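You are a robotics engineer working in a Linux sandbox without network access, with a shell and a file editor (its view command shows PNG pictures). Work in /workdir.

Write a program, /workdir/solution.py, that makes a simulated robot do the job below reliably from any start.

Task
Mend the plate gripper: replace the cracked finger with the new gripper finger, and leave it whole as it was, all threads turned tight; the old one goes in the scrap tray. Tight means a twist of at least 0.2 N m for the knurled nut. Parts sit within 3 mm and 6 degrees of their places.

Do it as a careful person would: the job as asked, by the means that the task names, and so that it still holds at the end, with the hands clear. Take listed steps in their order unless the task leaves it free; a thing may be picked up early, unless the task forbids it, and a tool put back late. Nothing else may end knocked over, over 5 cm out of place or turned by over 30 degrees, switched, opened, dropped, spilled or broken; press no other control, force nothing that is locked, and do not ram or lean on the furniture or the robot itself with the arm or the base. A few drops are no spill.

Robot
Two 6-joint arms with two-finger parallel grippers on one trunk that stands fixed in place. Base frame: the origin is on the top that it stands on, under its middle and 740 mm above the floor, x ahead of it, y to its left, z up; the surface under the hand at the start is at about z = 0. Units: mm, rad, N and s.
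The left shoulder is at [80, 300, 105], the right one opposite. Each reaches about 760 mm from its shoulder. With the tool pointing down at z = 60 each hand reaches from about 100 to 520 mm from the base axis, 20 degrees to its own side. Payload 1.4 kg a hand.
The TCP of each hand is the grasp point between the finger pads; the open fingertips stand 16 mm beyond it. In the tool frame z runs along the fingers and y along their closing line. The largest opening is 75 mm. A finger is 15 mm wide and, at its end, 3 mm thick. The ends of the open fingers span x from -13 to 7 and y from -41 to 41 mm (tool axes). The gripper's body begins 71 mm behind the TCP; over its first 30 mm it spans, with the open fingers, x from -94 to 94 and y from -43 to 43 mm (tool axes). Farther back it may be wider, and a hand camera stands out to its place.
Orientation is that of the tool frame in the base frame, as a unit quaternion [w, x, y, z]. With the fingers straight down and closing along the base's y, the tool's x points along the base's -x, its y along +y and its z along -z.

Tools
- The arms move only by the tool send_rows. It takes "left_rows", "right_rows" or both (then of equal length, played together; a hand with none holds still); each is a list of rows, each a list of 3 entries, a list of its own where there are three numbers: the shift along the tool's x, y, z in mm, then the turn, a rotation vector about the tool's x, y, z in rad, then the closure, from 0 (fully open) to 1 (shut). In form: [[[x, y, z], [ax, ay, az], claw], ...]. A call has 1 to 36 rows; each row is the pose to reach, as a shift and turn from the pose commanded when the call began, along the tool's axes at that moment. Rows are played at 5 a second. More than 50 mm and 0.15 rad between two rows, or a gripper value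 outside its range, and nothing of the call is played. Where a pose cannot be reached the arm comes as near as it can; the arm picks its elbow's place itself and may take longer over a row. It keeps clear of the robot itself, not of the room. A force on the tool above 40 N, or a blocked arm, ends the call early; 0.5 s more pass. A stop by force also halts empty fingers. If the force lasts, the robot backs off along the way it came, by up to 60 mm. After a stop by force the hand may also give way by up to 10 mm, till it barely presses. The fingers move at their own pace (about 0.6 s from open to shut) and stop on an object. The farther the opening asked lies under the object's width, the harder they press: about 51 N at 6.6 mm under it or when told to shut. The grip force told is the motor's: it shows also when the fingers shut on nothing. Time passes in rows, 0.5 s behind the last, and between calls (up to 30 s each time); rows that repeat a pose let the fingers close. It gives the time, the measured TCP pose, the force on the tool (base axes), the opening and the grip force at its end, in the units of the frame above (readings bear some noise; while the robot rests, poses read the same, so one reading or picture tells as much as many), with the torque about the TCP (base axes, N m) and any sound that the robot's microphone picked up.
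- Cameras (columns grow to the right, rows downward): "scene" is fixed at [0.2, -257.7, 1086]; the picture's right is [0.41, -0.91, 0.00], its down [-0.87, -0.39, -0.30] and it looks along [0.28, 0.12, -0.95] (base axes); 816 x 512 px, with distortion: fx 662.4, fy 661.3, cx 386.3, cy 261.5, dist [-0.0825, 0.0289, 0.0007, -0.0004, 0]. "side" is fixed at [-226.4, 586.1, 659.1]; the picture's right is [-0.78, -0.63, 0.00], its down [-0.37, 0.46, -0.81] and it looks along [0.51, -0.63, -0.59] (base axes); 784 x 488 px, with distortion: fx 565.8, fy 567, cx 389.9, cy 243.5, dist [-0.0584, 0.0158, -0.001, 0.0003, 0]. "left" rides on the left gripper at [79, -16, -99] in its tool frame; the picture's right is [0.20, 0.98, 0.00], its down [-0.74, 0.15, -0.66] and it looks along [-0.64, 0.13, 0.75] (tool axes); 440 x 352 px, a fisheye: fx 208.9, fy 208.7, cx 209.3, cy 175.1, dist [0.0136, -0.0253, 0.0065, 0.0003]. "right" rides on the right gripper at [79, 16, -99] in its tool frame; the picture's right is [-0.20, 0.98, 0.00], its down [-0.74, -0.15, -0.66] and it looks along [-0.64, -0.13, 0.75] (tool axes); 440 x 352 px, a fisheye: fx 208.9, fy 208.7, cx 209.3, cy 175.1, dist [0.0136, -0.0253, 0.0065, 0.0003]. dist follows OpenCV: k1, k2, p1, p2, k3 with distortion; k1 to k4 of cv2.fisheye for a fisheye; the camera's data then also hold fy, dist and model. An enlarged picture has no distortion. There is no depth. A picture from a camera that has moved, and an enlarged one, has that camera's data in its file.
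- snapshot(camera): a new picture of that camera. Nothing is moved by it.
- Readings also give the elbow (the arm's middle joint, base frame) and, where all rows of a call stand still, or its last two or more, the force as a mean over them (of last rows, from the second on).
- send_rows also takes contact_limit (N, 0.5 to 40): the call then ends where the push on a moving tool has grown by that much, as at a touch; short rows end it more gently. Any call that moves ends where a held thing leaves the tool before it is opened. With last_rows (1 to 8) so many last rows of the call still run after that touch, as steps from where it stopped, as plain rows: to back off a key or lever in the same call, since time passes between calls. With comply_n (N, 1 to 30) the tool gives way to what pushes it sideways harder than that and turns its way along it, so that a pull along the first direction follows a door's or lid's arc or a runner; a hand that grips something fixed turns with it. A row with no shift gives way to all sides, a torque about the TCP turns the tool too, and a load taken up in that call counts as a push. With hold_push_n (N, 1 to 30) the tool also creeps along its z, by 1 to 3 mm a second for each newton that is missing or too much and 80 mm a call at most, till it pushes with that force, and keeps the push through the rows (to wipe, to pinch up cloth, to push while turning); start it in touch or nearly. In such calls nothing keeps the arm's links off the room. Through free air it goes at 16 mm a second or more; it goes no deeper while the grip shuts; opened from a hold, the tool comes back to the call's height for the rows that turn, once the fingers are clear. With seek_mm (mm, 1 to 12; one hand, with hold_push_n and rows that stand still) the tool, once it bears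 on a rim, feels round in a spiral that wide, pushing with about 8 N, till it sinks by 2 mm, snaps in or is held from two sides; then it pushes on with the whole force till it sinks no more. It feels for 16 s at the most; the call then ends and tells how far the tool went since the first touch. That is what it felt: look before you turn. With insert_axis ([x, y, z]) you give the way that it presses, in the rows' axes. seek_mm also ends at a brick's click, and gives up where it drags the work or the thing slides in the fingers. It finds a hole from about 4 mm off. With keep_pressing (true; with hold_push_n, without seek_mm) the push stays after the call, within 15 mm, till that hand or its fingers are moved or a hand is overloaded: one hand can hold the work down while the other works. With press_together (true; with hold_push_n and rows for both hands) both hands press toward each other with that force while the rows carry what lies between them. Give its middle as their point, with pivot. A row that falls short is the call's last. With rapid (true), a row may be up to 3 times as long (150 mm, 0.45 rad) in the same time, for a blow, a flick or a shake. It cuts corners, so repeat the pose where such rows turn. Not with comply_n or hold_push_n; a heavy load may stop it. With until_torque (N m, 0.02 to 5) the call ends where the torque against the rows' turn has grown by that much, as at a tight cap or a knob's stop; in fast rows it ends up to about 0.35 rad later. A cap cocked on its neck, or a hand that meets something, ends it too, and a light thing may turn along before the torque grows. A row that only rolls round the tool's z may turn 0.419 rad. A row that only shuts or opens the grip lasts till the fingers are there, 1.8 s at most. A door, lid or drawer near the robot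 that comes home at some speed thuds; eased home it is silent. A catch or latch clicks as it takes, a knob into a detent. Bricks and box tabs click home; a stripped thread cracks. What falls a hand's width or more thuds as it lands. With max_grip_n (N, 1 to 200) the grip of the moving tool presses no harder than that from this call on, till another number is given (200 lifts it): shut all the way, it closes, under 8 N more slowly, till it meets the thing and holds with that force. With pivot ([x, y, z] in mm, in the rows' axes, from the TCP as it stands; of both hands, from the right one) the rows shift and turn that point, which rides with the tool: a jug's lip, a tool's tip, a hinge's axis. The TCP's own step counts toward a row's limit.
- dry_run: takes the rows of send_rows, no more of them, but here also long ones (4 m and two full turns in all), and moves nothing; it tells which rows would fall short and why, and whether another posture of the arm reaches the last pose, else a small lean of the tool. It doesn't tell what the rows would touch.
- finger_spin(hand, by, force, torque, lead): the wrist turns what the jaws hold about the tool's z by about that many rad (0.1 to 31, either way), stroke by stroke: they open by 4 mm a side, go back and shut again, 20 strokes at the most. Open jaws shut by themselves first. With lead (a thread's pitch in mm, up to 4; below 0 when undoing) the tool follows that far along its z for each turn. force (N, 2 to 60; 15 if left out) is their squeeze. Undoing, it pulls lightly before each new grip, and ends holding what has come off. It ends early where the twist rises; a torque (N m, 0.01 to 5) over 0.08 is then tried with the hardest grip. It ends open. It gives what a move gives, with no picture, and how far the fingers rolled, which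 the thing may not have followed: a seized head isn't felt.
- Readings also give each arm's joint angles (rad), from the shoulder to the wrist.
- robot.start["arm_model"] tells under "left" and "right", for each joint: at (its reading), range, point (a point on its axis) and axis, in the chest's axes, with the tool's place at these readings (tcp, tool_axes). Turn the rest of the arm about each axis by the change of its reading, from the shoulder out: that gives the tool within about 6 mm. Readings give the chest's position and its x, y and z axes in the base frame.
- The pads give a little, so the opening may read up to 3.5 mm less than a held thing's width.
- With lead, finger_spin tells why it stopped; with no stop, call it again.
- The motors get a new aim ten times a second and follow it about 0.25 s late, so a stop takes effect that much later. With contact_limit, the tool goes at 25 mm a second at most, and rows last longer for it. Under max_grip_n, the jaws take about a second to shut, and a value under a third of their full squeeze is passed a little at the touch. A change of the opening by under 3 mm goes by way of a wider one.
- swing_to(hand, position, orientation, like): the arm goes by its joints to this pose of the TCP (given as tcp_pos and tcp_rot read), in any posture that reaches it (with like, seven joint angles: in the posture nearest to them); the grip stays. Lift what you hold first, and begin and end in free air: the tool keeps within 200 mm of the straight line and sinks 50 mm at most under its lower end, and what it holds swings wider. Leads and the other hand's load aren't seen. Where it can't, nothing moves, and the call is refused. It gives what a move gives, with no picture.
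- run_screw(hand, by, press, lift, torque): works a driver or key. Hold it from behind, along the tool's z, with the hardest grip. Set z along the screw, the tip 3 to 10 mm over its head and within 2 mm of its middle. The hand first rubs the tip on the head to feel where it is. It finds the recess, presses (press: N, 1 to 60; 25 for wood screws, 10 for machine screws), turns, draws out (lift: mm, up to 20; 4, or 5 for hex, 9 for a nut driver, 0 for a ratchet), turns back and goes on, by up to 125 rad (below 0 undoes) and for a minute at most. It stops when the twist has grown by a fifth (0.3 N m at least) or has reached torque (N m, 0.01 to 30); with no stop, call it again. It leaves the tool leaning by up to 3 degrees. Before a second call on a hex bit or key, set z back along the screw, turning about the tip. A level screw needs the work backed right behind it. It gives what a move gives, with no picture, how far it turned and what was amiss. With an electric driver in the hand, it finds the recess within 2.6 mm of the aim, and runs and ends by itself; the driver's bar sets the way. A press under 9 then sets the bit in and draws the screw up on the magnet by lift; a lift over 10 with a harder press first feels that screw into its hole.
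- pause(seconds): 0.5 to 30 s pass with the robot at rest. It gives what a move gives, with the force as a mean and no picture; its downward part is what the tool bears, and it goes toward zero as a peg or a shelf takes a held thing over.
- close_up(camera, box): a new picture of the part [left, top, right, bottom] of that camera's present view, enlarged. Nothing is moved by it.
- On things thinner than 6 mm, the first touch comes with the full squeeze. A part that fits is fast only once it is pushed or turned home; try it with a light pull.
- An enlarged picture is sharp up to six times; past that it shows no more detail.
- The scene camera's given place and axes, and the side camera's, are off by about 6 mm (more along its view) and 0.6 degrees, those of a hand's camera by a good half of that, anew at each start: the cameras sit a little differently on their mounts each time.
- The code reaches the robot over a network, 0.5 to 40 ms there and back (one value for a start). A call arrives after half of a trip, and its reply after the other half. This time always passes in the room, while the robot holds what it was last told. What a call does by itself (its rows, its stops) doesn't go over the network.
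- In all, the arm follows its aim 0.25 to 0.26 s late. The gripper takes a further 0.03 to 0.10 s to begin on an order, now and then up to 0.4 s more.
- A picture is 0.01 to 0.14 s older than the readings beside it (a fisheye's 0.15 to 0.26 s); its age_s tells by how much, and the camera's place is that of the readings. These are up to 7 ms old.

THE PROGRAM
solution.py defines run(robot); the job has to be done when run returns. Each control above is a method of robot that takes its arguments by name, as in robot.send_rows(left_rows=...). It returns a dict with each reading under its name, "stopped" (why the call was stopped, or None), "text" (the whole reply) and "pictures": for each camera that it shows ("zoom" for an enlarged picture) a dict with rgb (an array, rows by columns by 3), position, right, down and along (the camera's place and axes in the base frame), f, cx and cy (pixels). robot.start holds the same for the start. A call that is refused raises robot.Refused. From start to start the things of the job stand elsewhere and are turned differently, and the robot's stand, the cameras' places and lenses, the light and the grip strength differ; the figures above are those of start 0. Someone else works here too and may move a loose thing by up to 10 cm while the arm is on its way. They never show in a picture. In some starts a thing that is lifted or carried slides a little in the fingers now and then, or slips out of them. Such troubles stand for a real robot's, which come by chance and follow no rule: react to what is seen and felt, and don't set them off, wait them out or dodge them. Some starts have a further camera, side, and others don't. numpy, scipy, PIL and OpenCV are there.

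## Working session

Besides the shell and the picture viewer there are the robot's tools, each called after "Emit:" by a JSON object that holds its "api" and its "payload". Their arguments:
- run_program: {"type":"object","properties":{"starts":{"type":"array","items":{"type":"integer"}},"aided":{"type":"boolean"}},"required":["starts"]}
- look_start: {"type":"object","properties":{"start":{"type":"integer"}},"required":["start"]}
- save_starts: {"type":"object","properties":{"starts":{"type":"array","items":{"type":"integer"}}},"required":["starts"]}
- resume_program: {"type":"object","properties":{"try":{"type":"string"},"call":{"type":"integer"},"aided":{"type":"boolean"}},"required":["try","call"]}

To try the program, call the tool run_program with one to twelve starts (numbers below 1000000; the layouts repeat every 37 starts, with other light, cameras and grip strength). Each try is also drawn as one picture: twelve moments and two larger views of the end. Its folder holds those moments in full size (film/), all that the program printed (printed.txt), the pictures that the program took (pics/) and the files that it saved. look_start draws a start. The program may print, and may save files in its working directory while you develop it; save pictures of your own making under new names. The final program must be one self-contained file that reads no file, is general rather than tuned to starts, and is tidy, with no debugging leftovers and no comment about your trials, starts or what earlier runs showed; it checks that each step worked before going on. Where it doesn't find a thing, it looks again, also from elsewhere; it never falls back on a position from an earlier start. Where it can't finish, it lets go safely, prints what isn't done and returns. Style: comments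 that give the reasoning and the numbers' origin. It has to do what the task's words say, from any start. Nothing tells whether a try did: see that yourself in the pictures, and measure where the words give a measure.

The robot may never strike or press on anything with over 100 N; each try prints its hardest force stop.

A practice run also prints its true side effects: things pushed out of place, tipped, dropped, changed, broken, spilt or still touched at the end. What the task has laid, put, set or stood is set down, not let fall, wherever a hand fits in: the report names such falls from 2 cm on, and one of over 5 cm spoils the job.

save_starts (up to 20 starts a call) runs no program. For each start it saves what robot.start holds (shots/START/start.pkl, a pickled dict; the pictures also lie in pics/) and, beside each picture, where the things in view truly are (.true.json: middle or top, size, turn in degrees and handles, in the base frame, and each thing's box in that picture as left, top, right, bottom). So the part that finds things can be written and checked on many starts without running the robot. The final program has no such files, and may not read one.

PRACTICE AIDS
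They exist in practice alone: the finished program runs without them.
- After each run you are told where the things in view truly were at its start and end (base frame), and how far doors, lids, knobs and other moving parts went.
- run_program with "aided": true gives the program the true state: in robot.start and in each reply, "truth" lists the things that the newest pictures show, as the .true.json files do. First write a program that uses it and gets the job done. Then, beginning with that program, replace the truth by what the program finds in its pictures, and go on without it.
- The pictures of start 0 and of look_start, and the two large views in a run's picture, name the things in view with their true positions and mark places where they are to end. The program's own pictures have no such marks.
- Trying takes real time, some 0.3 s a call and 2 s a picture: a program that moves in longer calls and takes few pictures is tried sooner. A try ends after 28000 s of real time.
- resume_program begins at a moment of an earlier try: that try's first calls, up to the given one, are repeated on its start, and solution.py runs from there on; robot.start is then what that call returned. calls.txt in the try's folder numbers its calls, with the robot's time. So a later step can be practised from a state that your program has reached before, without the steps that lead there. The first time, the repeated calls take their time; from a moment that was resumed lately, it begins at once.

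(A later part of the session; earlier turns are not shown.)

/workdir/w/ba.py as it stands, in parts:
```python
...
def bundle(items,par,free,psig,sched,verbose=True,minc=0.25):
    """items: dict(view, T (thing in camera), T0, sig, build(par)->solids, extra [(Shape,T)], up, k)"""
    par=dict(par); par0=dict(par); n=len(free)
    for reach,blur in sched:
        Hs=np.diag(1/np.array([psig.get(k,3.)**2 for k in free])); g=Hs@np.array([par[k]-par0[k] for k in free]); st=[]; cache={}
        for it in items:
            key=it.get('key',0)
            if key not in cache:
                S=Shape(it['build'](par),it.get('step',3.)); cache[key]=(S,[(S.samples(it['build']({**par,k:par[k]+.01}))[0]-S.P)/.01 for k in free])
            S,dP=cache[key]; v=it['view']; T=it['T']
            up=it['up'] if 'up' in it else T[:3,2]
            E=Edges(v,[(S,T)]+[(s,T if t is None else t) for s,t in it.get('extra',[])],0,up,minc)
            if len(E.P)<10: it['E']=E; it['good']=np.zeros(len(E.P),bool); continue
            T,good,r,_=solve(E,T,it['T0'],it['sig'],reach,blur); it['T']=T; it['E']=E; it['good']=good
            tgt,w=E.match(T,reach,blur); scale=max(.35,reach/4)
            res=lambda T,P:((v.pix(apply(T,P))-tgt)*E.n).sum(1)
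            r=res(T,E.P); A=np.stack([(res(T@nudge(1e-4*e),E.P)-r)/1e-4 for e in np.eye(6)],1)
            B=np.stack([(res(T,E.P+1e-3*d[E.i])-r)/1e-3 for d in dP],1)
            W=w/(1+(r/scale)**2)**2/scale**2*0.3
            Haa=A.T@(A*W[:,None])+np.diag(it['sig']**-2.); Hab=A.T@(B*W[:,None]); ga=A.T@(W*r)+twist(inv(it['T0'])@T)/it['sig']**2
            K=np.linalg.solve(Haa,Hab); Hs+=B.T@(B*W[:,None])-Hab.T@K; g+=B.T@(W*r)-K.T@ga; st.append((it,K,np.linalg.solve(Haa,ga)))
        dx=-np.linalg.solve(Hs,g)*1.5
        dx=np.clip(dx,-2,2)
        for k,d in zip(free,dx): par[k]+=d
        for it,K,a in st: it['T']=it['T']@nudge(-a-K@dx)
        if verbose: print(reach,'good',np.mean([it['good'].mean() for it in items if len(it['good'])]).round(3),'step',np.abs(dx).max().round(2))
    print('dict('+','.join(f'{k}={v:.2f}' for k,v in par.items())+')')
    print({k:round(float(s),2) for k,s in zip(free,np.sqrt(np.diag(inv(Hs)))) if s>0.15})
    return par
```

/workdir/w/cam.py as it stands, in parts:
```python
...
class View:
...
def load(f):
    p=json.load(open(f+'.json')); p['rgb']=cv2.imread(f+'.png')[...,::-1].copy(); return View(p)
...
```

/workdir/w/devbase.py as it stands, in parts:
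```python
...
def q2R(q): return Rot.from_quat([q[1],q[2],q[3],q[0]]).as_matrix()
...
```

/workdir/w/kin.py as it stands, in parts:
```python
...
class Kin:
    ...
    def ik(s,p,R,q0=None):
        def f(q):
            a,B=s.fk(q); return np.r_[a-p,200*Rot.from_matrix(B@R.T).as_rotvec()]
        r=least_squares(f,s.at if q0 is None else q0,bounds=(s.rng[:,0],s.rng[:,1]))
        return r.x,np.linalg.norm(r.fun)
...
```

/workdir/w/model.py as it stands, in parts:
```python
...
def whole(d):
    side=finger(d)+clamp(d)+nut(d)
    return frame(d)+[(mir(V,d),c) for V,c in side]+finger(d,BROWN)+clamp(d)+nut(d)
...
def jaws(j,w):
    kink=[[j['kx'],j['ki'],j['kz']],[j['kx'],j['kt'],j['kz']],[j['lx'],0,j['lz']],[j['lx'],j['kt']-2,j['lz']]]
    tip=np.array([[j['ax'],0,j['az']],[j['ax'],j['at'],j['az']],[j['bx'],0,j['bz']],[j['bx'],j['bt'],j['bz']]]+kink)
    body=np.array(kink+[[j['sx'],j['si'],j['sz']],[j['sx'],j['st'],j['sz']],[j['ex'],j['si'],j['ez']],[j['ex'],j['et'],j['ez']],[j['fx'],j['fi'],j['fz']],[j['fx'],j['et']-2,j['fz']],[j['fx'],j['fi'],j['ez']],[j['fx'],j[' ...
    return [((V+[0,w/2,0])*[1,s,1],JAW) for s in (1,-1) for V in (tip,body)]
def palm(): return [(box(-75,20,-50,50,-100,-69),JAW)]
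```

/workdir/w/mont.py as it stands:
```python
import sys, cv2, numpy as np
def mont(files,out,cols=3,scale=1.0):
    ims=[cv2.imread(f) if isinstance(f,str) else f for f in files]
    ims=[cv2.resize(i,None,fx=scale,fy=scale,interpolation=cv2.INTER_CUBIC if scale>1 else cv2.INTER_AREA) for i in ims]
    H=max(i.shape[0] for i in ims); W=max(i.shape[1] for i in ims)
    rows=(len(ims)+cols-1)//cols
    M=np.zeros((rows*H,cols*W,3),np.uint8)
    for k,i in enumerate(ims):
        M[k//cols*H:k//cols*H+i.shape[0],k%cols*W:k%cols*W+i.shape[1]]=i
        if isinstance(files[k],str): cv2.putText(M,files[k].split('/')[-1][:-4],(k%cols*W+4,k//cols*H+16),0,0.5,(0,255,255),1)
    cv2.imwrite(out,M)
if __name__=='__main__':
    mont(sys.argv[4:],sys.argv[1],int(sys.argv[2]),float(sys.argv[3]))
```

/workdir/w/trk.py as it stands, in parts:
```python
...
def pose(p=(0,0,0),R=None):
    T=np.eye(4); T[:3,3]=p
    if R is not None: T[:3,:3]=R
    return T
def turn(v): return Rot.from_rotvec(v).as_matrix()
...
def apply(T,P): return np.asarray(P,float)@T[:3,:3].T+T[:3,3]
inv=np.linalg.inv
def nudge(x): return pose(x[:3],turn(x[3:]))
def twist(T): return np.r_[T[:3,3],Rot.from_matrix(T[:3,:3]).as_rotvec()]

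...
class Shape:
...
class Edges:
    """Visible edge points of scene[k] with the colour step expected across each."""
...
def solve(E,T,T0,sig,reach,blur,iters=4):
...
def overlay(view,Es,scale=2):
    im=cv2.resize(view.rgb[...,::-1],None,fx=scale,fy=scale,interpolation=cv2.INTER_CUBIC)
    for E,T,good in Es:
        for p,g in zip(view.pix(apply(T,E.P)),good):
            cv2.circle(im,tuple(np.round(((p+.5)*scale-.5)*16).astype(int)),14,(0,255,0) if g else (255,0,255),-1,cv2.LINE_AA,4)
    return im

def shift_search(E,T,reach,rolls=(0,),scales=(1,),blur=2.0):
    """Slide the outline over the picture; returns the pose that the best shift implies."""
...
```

View /workdir/w/o.png

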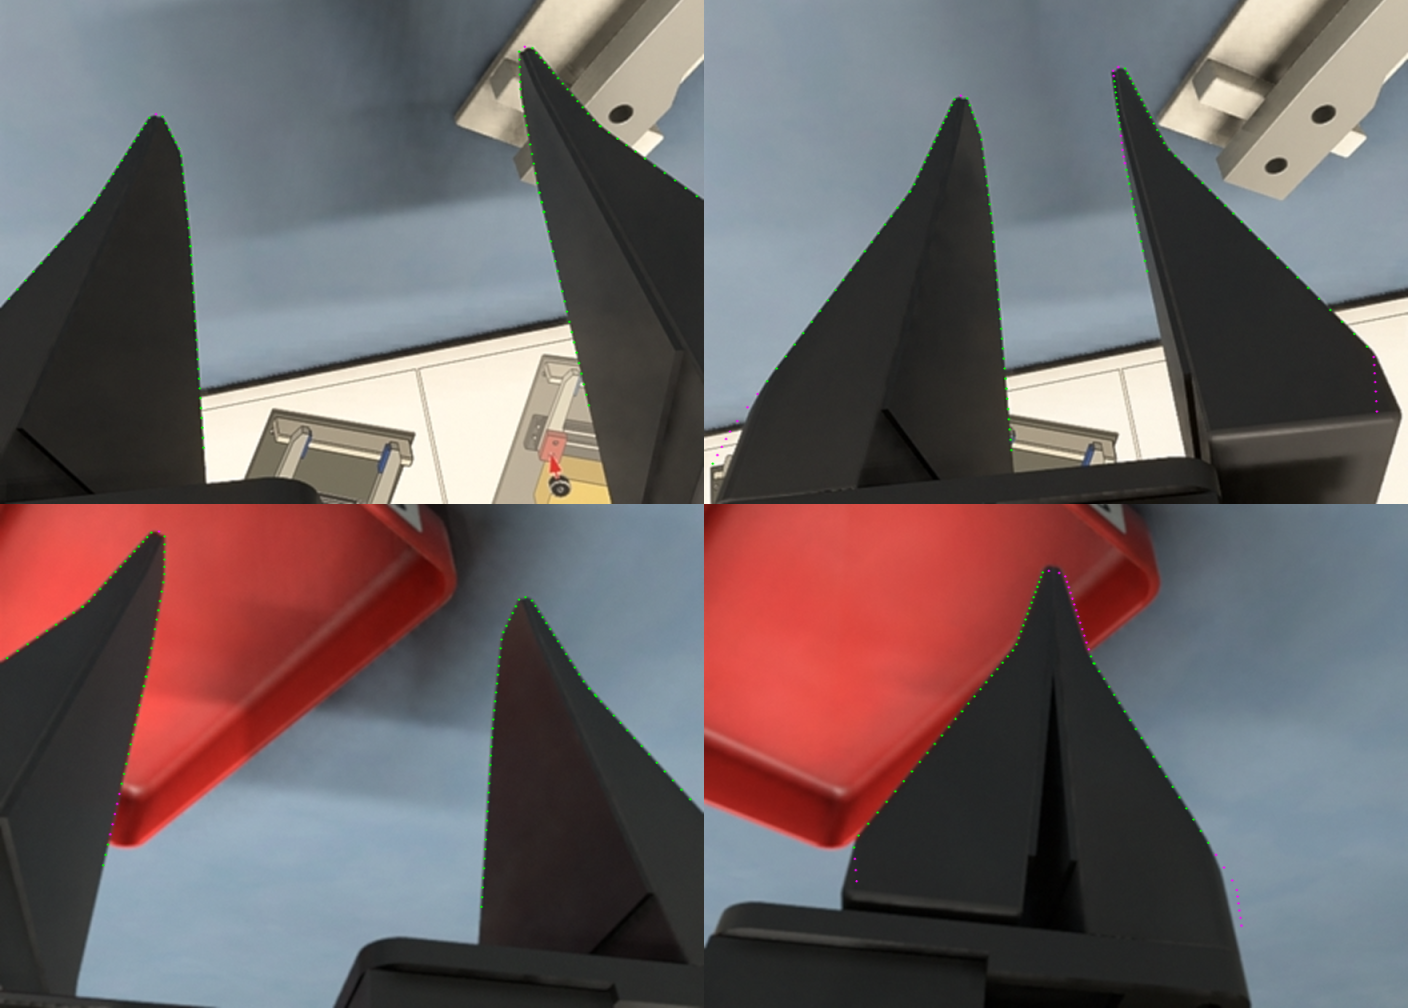

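```bash
cd /workdir; python3 - <<'E'
import re
s=open('w/model.py').read()
s=re.sub(r'\nJ=dict\(.*\)\n','\nJ=dict(ax=7.55,az=13.8,at=2.20,bx=-3.5,bz=14.25,bt=1.60,kx=7.85,kz=-13.40,kt=6.84,ki=-0.31,lx=-16.9,lz=-1.0,sx=7.44,sz=-55.0,st=24.44,si=1.74,ex=14.85,ez=-67.00,et=19.59,fx=-65.5,fz=-57.00,fi=3.08)\n',s)
open('w/model.py','w').write(s)
E
cat > w/t6.py <<'E'
import sys; sys.path.insert(0,'w')
from ba import *
from devbase import q2R
from mont import mont
import pickle,os
S=Shape(whole(D)); U=pose((318,-58,0)); HAND=Shape(jaws(J,75)+palm()); JW=Shape(jaws(J,75),2.);PALM=Shape(palm())
items=[]; sig=np.array([30,30,30,.1,.1,.1])
for v,T in pickle.load(open('w/views.pkl','rb'))[:4]: items.append(dict(view=v,T=T,T0=T,sig=sig,build=whole))
for s in (0,5):
  eye={}
  for t,h,r in pickle.load(open(f'runs/006_start{s}/log.pkl','rb')):
    if 'clock' in r: last=r
    if t not in('fingz','unit','unitz'): continue
    v=View(list(r['pictures'].values())[0]); tool=pose(last[h+'_tcp_pos'],q2R(last[h+'_tcp_rot']))
    if t=='fingz':
        if h in eye: continue
        T0=inv(v.T)@tool; E=Edges(v,[(JW,T0),(PALM,T0)],0,-T0[:3,2]); T,sc=shift_search(E,T0,20)
        for reach,blur in [(8,1.5),(5,1.),(3,.8),(2,.8)]:
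            E=Edges(v,[(JW,T),(PALM,T)],0,-T[:3,2]); T,good,_,H=solve(E,T,T0,np.array([3,3,3,.004,.004,.004]),reach,blur)
        eye[h]=T; continue
    if t=='unit':
        T0=inv(v.T)@U; E=Edges(v,[(S,T0),(HAND,eye[h])],0,T0[:3,2]); T,sc=shift_search(E,T0,30,(-.08,0,.08),(.93,1,1.07))
        for reach,blur in [(8,2.),(8,2.),(5,1.4),(3,.8),(2,.8)]:
            E=Edges(v,[(S,T),(HAND,eye[h])],0,T[:3,2]); T,good,_,H=solve(E,T,T0,sig,reach,blur)
        if good.mean()<.5: print('bad',s,h,len(items),good.mean())
        ok=good.mean()>=.5
    if ok: items.append(dict(view=v,T=T,T0=T,sig=sig,build=whole,extra=[(HAND,eye[h])],eye=eye[h],tool=tool,h=h,s=s,t=t,q=last[h+'_joint angles'],f=last[h+'_contact_force']))
d=bundle(items,D,[k for k in D if k not in('span','cz1')],{},[(6,1.2)]*4+[(4,1.)]*4+[(2.5,.8)]*6,False)
pickle.dump(([{k:v for k,v in it.items() if k not in('E','build','extra')} | dict(view=None) for it in items],d),open('w/ba.pkl','wb'))
for it in items[4:]:
    true=U@inv(it['T'])@it['eye']
    if it['s']==0: print(it['s'],it['h'][0],it['t'].ljust(5),it['good'].mean().round(2),(true[:3,3]-it['tool'][:3,3]).round(1),np.degrees(twist(true@inv(it['tool']))[3:]).round(1))
mont([overlay(it['view'],[(it['E'],it['T'],it['good'])],2) for it in [items[i] for i in (5,8,11,32)]],'w/o.png',2,0.8)
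E
time python3 w/t6.py
```

```text
bad 0 left 34 0.4432485322896282
bad 0 left 41 0.4962243797195254
bad 5 left 72 0.46303501945525294
bad 5 left 74 0.47404063205417607
bad 5 left 77 0.4841025641025641
dict(span=116.00,fx0=-134.94,fx1=11.38,fw=12.25,fxa=-29.95,fxb=-40.25,fyi=7.05,fyt=-1.94,fxc=-119.98,fyc=-8.90,fxd=-32.68,fz0=36.86,fz1=47.57,fh=3.60,px0=-131.98,px1=-98.10,py=10.88,pz0=39.01,pz1=46.23,cx0=-32.73,cx1=10.44,cw=12.60,cz1=57.00,ch=3.80,nr=12.34,nz0=61.35,nz1=74.38,nh=3.02,kx0=-33.67,kx1=13.26,kw=13.65,kz0=27.51,ra0=-20.18,ra1=-13.09,rb0=-0.07,rb1=6.93,ry=-18.27,rz=25.97,bx0=-23.21,bx1=30.59,by=-20.95,bz=19.07,wx0=-116.21,wx1=-103.95,wy=-27.09,wz=35.17,gx0=-123.02,gx1=153.62,gy=-31.78,gz=6.79,sx=-93.13,sy=-21.95,sr=4.01,mx0=30.76,mx1=112.83,my=13.95,mz=61.95,mr=5.08,ux0=141.25,ux1=150.29,uy=8.78,uz=74.92)
{'fx1': 0.19, 'fxa': 0.26, 'fxb': 0.24, 'fxc': 0.23, 'fxd': 1.53, 'fh': 3.0, 'gx1': 0.25, 'mx1': 0.18, 'mz': 0.15, 'mr': 0.27, 'ux0': 0.16, 'ux1': 0.25}
0 r unit  0.84 [-1.3  6.7 -1.2] [ 2.  -2.1  4.5]
0 r unitz 0.82 [-1.9  6.7 -1.1] [ 1.8 -2.2  4.4]
0 r unit  0.85 [-2.8  7.1 -1.3] [ 2.  -2.   4.6]
0 r unit  0.82 [-2.1  7.  -1.9] [ 2.1 -1.7  4.5]
0 r unitz 0.85 [-2.6  6.8 -2. ] [ 1.9 -1.6  4.3]
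0 r unit  0.78 [-2.8  9.4 -1.8] [ 2.4 -1.2  4.3]
0 r unit  0.83 [-1.6 10.9 -1.5] [ 2.  -1.8  4.7]
0 r unitz 0.77 [-1.4 10.4 -1.8] [ 2.  -1.8  4.6]
0 r unit  0.8 [-1.6 13.  -2.1] [ 2.1 -1.4  4.3]
0 r unitz 0.77 [-1.3 12.7 -2.2] [ 2.2 -1.6  4.2]
0 r unit  0.79 [-3.7 14.6 -1. ] [ 2.7 -1.4  4.2]
0 r unit  0.8 [-2.2 10.3  1.8] [ 1.  -3.   4.9]
0 r unit  0.84 [-4.4  7.5 -0.7] [ 1.7 -1.9  4.8]
0 r unit  0.8 [-4.   8.1  2.2] [ 0.2 -1.3  4.1]
0 r unitz 0.79 [-4.   7.9  1.8] [ 0.2 -1.2  4.1]
0 r unit  0.75 [-0.4 10.5  2.4] [ 1.1 -3.5  4.5]
0 r unitz 0.61 [ 0.1 10.1  2. ] [ 1.  -3.4  4.4]
0 r unit  0.71 [-3.2 11.5 -2.1] [ 1.6 -0.1  4.1]
0 r unit  0.74 [ 2.1 10.2 -2.4] [ 2.1 -3.1  4.6]
0 r unit  0.82 [-2.1  4.8 -0.7] [ 1.7 -2.4  4.9]
0 l unit  0.81 [ 0.2 -5.9 -1. ] [-0.8 -3.5  0.8]
0 l unitz 0.72 [ 0.3 -6.6 -1. ] [-0.6 -3.4  0.8]
0 l unit  0.82 [-1.7 -6.8 -1.4] [-0.5 -3.5  0.5]
0 l unit  0.81 [-0.2 -6.9 -1.9] [-0.6 -3.3  0.7]
0 l unitz 0.83 [-0.3 -7.2 -2.4] [-0.6 -3.3  0.7]
0 l unit  0.76 [-1.3 -9.3 -1.8] [-1.4 -3.1  0.9]
0 l unit  0.78 [-2.4 -9.5 -1.1] [-1.1 -3.5  0.5]
0 l unitz 0.76 [-2.4 -9.5 -1.3] [-1.1 -3.3  0.4]
0 l unit  0.75 [-2.2 -8.5 -0.6] [-1.3 -3.2  0.9]
0 l unitz 0.76 [-2.8 -8.4 -0.8] [-1.3 -3.3  0.9]
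0 l unit  0.77 [-3.1 -8.6  3.1] [-1.1 -3.1  0.6]
0 l unit  0.77 [-1.3 -6.5 -1. ] [-0.5 -3.4  0.3]
0 l unit  0.76 [-2.  -8.2  3.6] [-1.2 -3.1  1.3]
0 l unitz 0.75 [-1.4 -8.6  3.1] [-1.2 -2.9  1.1]
0 l unit  0.75 [-1.5 -7.2  3.4] [-0.5 -3.5  0.9]
0 l unitz 0.64 [-1.6 -8.1  2. ] [-0.6 -3.4  1. ]
0 l unit  0.67 [ 1.1 -5.9 -1.3] [-0.3 -3.6  0.6]
0 l unit  0.76 [ 0.3 -3.2 -0.5] [ 0.8 -3.6  0.5]
real	1m3.268s
user	1m41.903s
sys	0m3.025s
```

View /workdir/w/o.png

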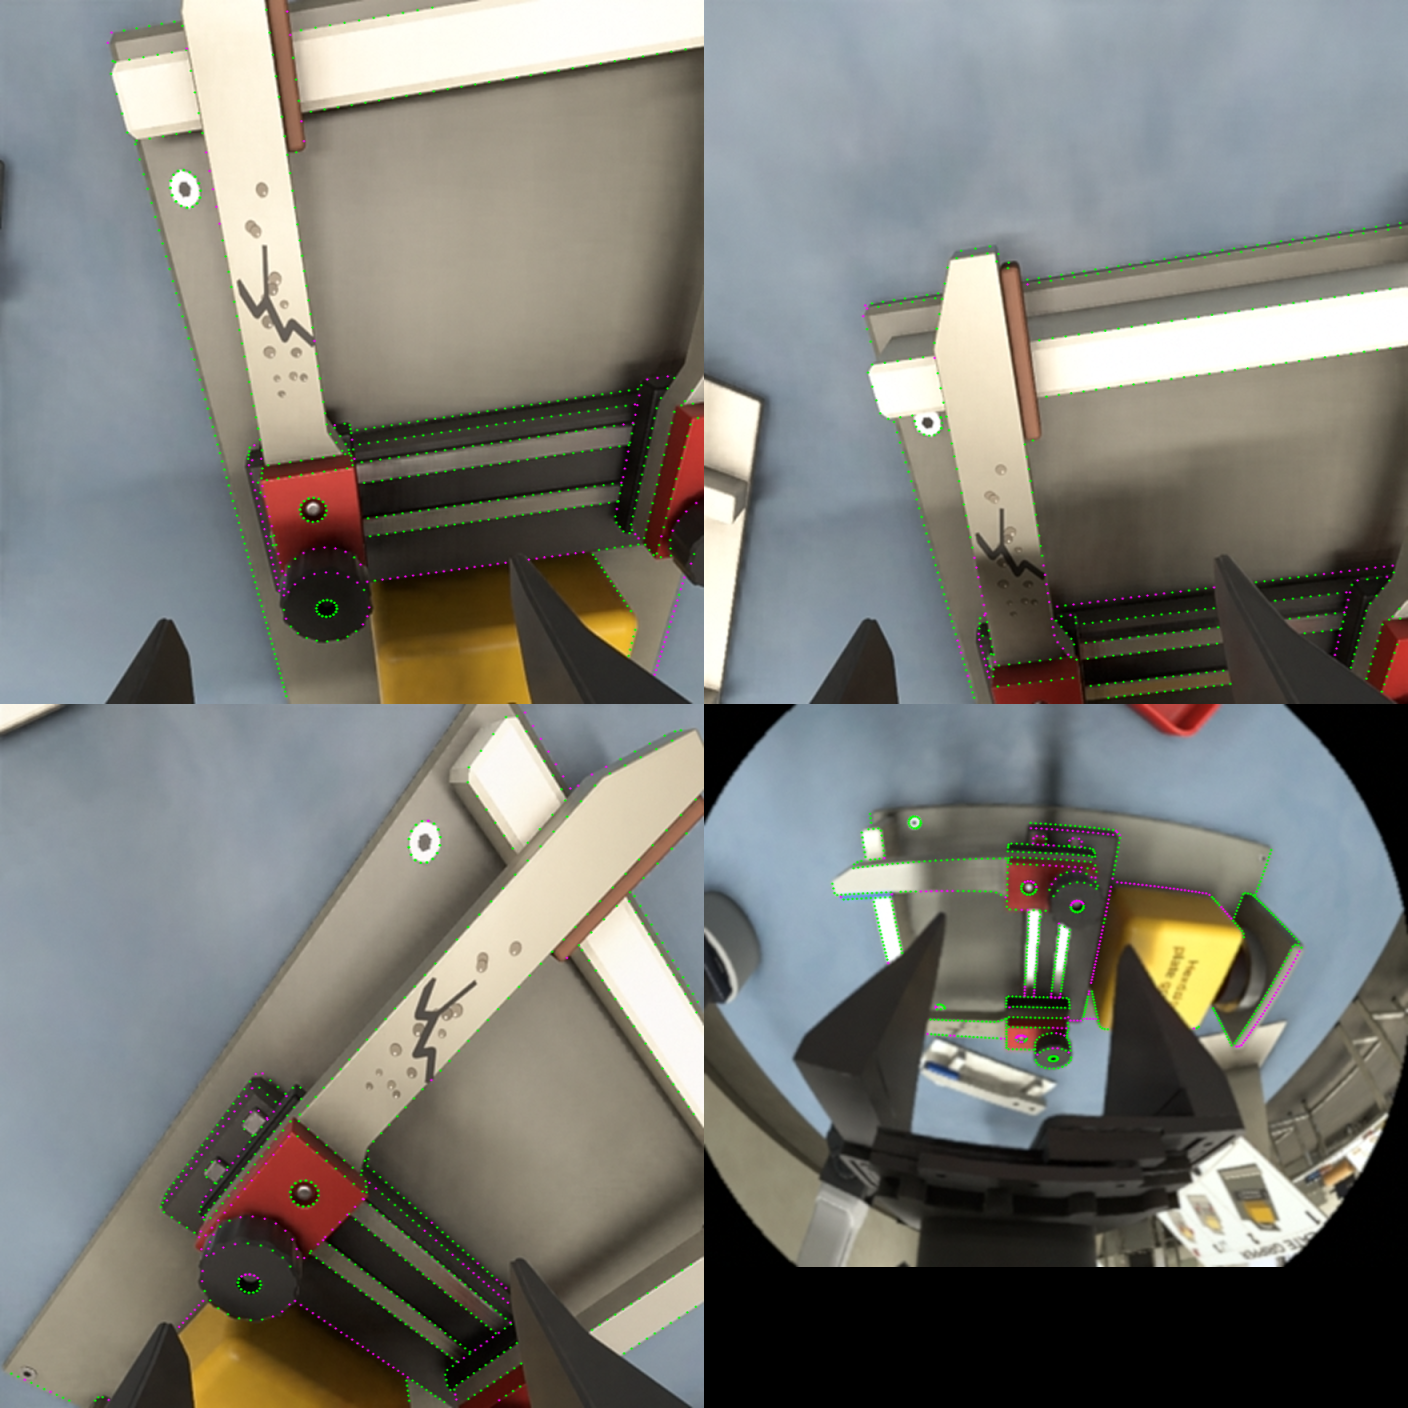

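```bash
cd /workdir; cat > w/t7.py <<'E'
import sys; sys.path.insert(0,'w')
from trk import *
from kin import Kin,q2R
import pickle
from scipy.optimize import least_squares
items,d=pickle.load(open('w/ba.pkl','rb')); U=pose((318,-58,0))
np.set_printoptions(linewidth=200,suppress=True)
def chain(k,q):
    T=np.eye(4); pts=[];ax=[]
    for i in range(6):
        pts.append(apply(T,k.pt[i])); ax.append(T[:3,:3]@k.ax[i])
        T=T@pose(k.pt[i],turn(k.ax[i]*(q[i]-k.at[i])))@pose(-k.pt[i])
    return T@pose(k.tcp,k.R),np.array(pts),np.array(ax)
def grav(k,q):
    T,p,a=chain(k,q); masses=[(1,(p[1]+p[2])/2,1.4),(2,(p[2]+p[3])/2,1.0),(3,p[4],.5),(4,p[5],.4),(5,apply(T,[-30,0,-100]),.7)]
    return np.array([sum(a[i]@np.cross(c-p[i],[0,0,-9.81e-3*m]) for j,c,m in masses if j>=i) for i in range(6)])
for s in (0,5):
  log=pickle.load(open(f'runs/006_start{s}/log.pkl','rb'))
  for h in ('right','left'):
    k=Kin(log[0][2],h); its=[it for it in items[4:] if it['s']==s and it['h']==h and it['t']=='unit']
    Q=[np.array(it['q'])[k.j] for it in its]; G=[grav(k,q) for q in Q]
    for name,use in (('offs',0),('offs+eye',1),('offs+eye+grav',2),('+base',3)):
        def res(x):
            out=[]
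            for it,q,g in zip(its,Q,G):
                M=chain(k,q+x[:6]+(use>=2)*x[12:18]*g)[0]@inv(chain(k,q)[0])@it['tool']
                true=nudge(x[18:]*(use>=3))@U@inv(it['T'])@it['eye']@nudge(x[6:12]*(use>=1)); e=twist(inv(M)@true); out.append(np.r_[e[:3]/.3,e[3:]/.002])
            return np.r_[np.concatenate(out),x[:6]/.05,x[6:9]/1.5,x[9:12]/.005,x[12:18]/.01,x[18:21]/2,x[21:]/.01]
        r=least_squares(res,np.zeros(24)); e=r.fun[:-24].reshape(-1,6)
        print(s,h,name.ljust(14),'rms mm',(e[:,:3].std(0)*.3).round(2),'deg',np.degrees(e[:,3:].std(0)*.002).round(2),'dq',np.degrees(r.x[:6]).round(1),*(['eye',r.x[6:9].round(1),np.degrees(r.x[9:12]).round(2)] if use else []),*(['g',np.degrees(r.x[12:18]).round(2)] if use>1 else []),*([r.x[18:21].round(1),np.degrees(r.x[21:]).round(2)] if use>2 else []))
E
python3 w/t7.py
```

```text
0 right offs           rms mm [1.27 1.64 1.37] deg [0.38 0.23 0.26] dq [ 1.6 -1.1  1.4 -2.9 -0.2 -3. ]
0 right offs+eye       rms mm [1.42 1.37 1.29] deg [0.37 0.24 0.26] dq [ 1.5 -1.1  2.2 -3.7 -0.4 -3.1] eye [ 0.8 -0.2  3.5] [-0.28  0.07  0.02]
0 right offs+eye+grav  rms mm [1.36 1.34 0.72] deg [0.36 0.33 0.25] dq [ 1.4 -2.3  3.3 -3.7 -0.5 -3.2] eye [ 0.7 -0.3  2.7] [-0.35 -0.09  0.02] g [ 0.    0.12 -0.18  0.19  1.11  0.31]
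0 right +base          rms mm [0.62 0.57 0.31] deg [0.17 0.17 0.22] dq [ 0.9 -1.2  0.9 -3.1 -0.8 -4.8] eye [ 1.4 -0.3 -0.5] [-0.13 -0.09  0.06] g [-0.    0.05 -0.02  0.37  0.09  0.17] [ 3.8 -4.4  1.4] [0.45 0.18 1.2 ]
0 left offs           rms mm [1.17 1.28 1.75] deg [0.34 0.23 0.26] dq [ 1.9 -1.7  1.8 -3.   2.   2.3]
0 left offs+eye       rms mm [1.05 1.09 1.63] deg [0.39 0.2  0.26] dq [ 1.9 -1.5  2.1 -3.2  1.6  2.3] eye [ 1.2 -1.   2. ] [0.34 0.41 0.03]
0 left offs+eye+grav  rms mm [1.08 1.05 0.61] deg [0.39 0.21 0.25] dq [ 1.9 -3.4  3.  -3.3  1.6  2.3] eye [ 1.1 -0.9  0.6] [0.39 0.24 0.08] g [-0.    0.21 -0.15  0.49 -0.1  -0.1 ]
0 left +base          rms mm [0.76 0.72 0.33] deg [0.2  0.11 0.22] dq [ 1.5 -1.3  1.  -2.9  1.2  0.9] eye [ 1.2 -0.5  0.5] [0.18 0.17 0.03] g [ 0.    0.07 -0.07  0.28  0.34  0.07] [3.3 2.  3. ] [-0.51  0.23 -1.19]
5 right offs           rms mm [1.16 1.12 0.68] deg [0.24 0.18 0.24] dq [ 0.6  0.7 -0.7  0.4  2.1  0.8]
5 right offs+eye       rms mm [1.21 0.82 0.62] deg [0.22 0.16 0.24] dq [ 0.4  0.6 -0.3  0.3  1.9  0.6] eye [ 1.4 -0.4  0.4] [-0.28  0.14 -0.01]
5 right offs+eye+grav  rms mm [1.11 0.7  0.47] deg [0.21 0.14 0.24] dq [ 0.5  0.9 -2.   0.6  1.9  0.7] eye [ 1.4 -0.2 -0.9] [-0.27  0.22  0.  ] g [-0.   -0.04  0.24  0.33 -1.13  0.13]
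5 right +base          rms mm [0.72 0.64 0.31] deg [0.2  0.14 0.22] dq [-0.3 -0.4 -0.1  0.3  1.5  0.4] eye [ 1.4 -0.2 -1.7] [-0.25  0.19  0.02] g [-0.    0.03  0.11  0.5  -0.18  0.16] [-0.7 -2.1  0.9] [ 0.27  0.4  -0.49]
5 left offs           rms mm [1.42 1.93 2.46] deg [0.41 0.24 0.25] dq [ 2.9 -1.7  2.  -3.7  3.   2.2]
5 left offs+eye       rms mm [1.27 1.76 2.29] deg [0.5  0.26 0.26] dq [ 3.  -1.5  2.4 -4.1  2.7  2.4] eye [ 1.3 -1.4  2.9] [ 0.22  0.4  -0.  ]
5 left offs+eye+grav  rms mm [1.37 1.54 0.98] deg [0.5  0.24 0.25] dq [ 3.1 -4.6  2.1 -4.   2.9  2.3] eye [ 1.6 -1.3 -0. ] [0.24 0.09 0.1 ] g [ 0.    0.33  0.06  0.36 -0.78 -0.08]
5 left +base          rms mm [0.76 0.76 0.31] deg [0.28 0.12 0.19] dq [ 2.6 -1.6 -0.8 -3.9  2.   0.1] eye [ 1.3 -0.7  1.7] [0.04 0.05 0.06] g [ 0.    0.08  0.21 -0.05  0.45  0.15] [5.2 2.2 5.8] [-1.19 -0.15 -1.95]
```

```bash
cd /workdir; python3 - <<'E'
import re,pickle
_,d=pickle.load(open('w/ba.pkl','rb'))
s=open('w/model.py').read()
s=re.sub(r'\nD=dict\(.*?\)\ndef mir','\nD=dict('+','.join(f'{k}={v:.2f}' for k,v in d.items())+')\ndef mir',s,flags=re.S)
open('w/model.py','w').write(s)
E
cat > w/t8.py <<'E'
import sys; sys.path.insert(0,'w')
from kin import *
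np.set_printoptions(linewidth=200,suppress=True)
for s in (0,5):
  log=pickle.load(open(f'runs/006_start{s}/log.pkl','rb'))
  for h in ('right','left'):
    k=Kin(log[0][2],h); prev=None; rows=[]
    for t,a,r in log:
        if t in('move','swing') and a[0]==h:
            q=np.array(r[h+'_joint angles'])[k.j]; qc,e=k.ik(np.array(a[1],float),a[2],q)
            if prev is not None: rows.append(np.r_[qc-q,q-prev])
            prev=q
    rows=np.array(rows)
    print(s,h)
    for j in range(6):
        up=rows[rows[:,6+j]>.03,j]*1000; dn=rows[rows[:,6+j]<-.03,j]*1000
        print('  j',j+1,'up',up.round().astype(int),'down',dn.round().astype(int))
E
python3 w/t8.py
```

```text
0 right
  j 1 up [6 4 4 4 6 9 1] down [-2 -5 -7 -4 -5 -3 -9 -6]
  j 2 up [19 21 16 19 20 17 21] down [-18 -20 -22 -23 -21  13 -24  -7]
  j 3 up [ 17  12  10  19  14  16   7 -14  23] down [-18 -24 -17 -22 -25 -21 -36]
  j 4 up [12 10 16 18 13 11 26 16] down [-13 -12 -13 -19 -16  17 -18]
  j 5 up [ 0 22 15 12] down [ 17 -12 -16]
  j 6 up [15 11 16 14 17  9  7] down [-15  -9 -12 -16 -13 -12 -11 -11]
0 left
  j 1 up [ 6  7  8  9  8  6 11] down [ -7  -8 -10 -10 -13  -9 -11  -8]
  j 2 up [23 16 13 15 22 17 18] down [-14 -21 -23 -21 -22 -19   8 -18 -21 -19]
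  j 3 up [ 8  7  9 12 12 14 10 12 18] down [-21 -26 -10 -13 -23 -21 -18 -16]
  j 4 up [ 15   8  10  18  15  15 -10  14] down [ -9 -11 -14 -20  20 -14]
  j 5 up [-3 15 15] down [ 16 -13 -14 -12]
  j 6 up [13 12 17 14 17 13 14] down [-10 -14 -15 -16 -18 -14 -16  -9]
5 right
  j 1 up [3 1 2 4 4 7 7] down [-2 -9 -4 -6 -1 -2 -6  3]
  j 2 up [18 15 21 17 27 19 17] down [-23 -25 -22 -24 -21 -23  12 -16 -14]
  j 3 up [ 19  12   8  17  11  17   3 -10  19] down [-14 -29 -26 -16 -33 -21 -20]
  j 4 up [13 16 11 19 14 13 12 25] down [-10  -7  -6 -16 -14  18 -19]
  j 5 up [ 2 18 17 18] down [ 14 -10 -17]
  j 6 up [14 13 12 15 13 15 13] down [-12 -11 -13 -12 -13 -12 -12  -9]
5 left
  j 1 up [10  4  4  7  8  5 -1] down [ -7  -6  -7  -8 -12  -7  -2   0]
  j 2 up [20 22 21 25 28 21 22] down [-22 -22 -19 -22 -21   2 -20  -9 -12]
  j 3 up [12 16 10 12 15 14 12 14  3] down [-24 -25 -21 -19 -30 -20 -17 -24]
  j 4 up [29 20 13 10 18 14 17 -8 14] down [-12 -20 -19 -17  12 -10]
  j 5 up [-2 16 19] down [ 16 -19 -19 -17]
  j 6 up [20 15 16 14 17 10 19] down [-14 -16 -13 -11 -18 -23 -18 -12]
```

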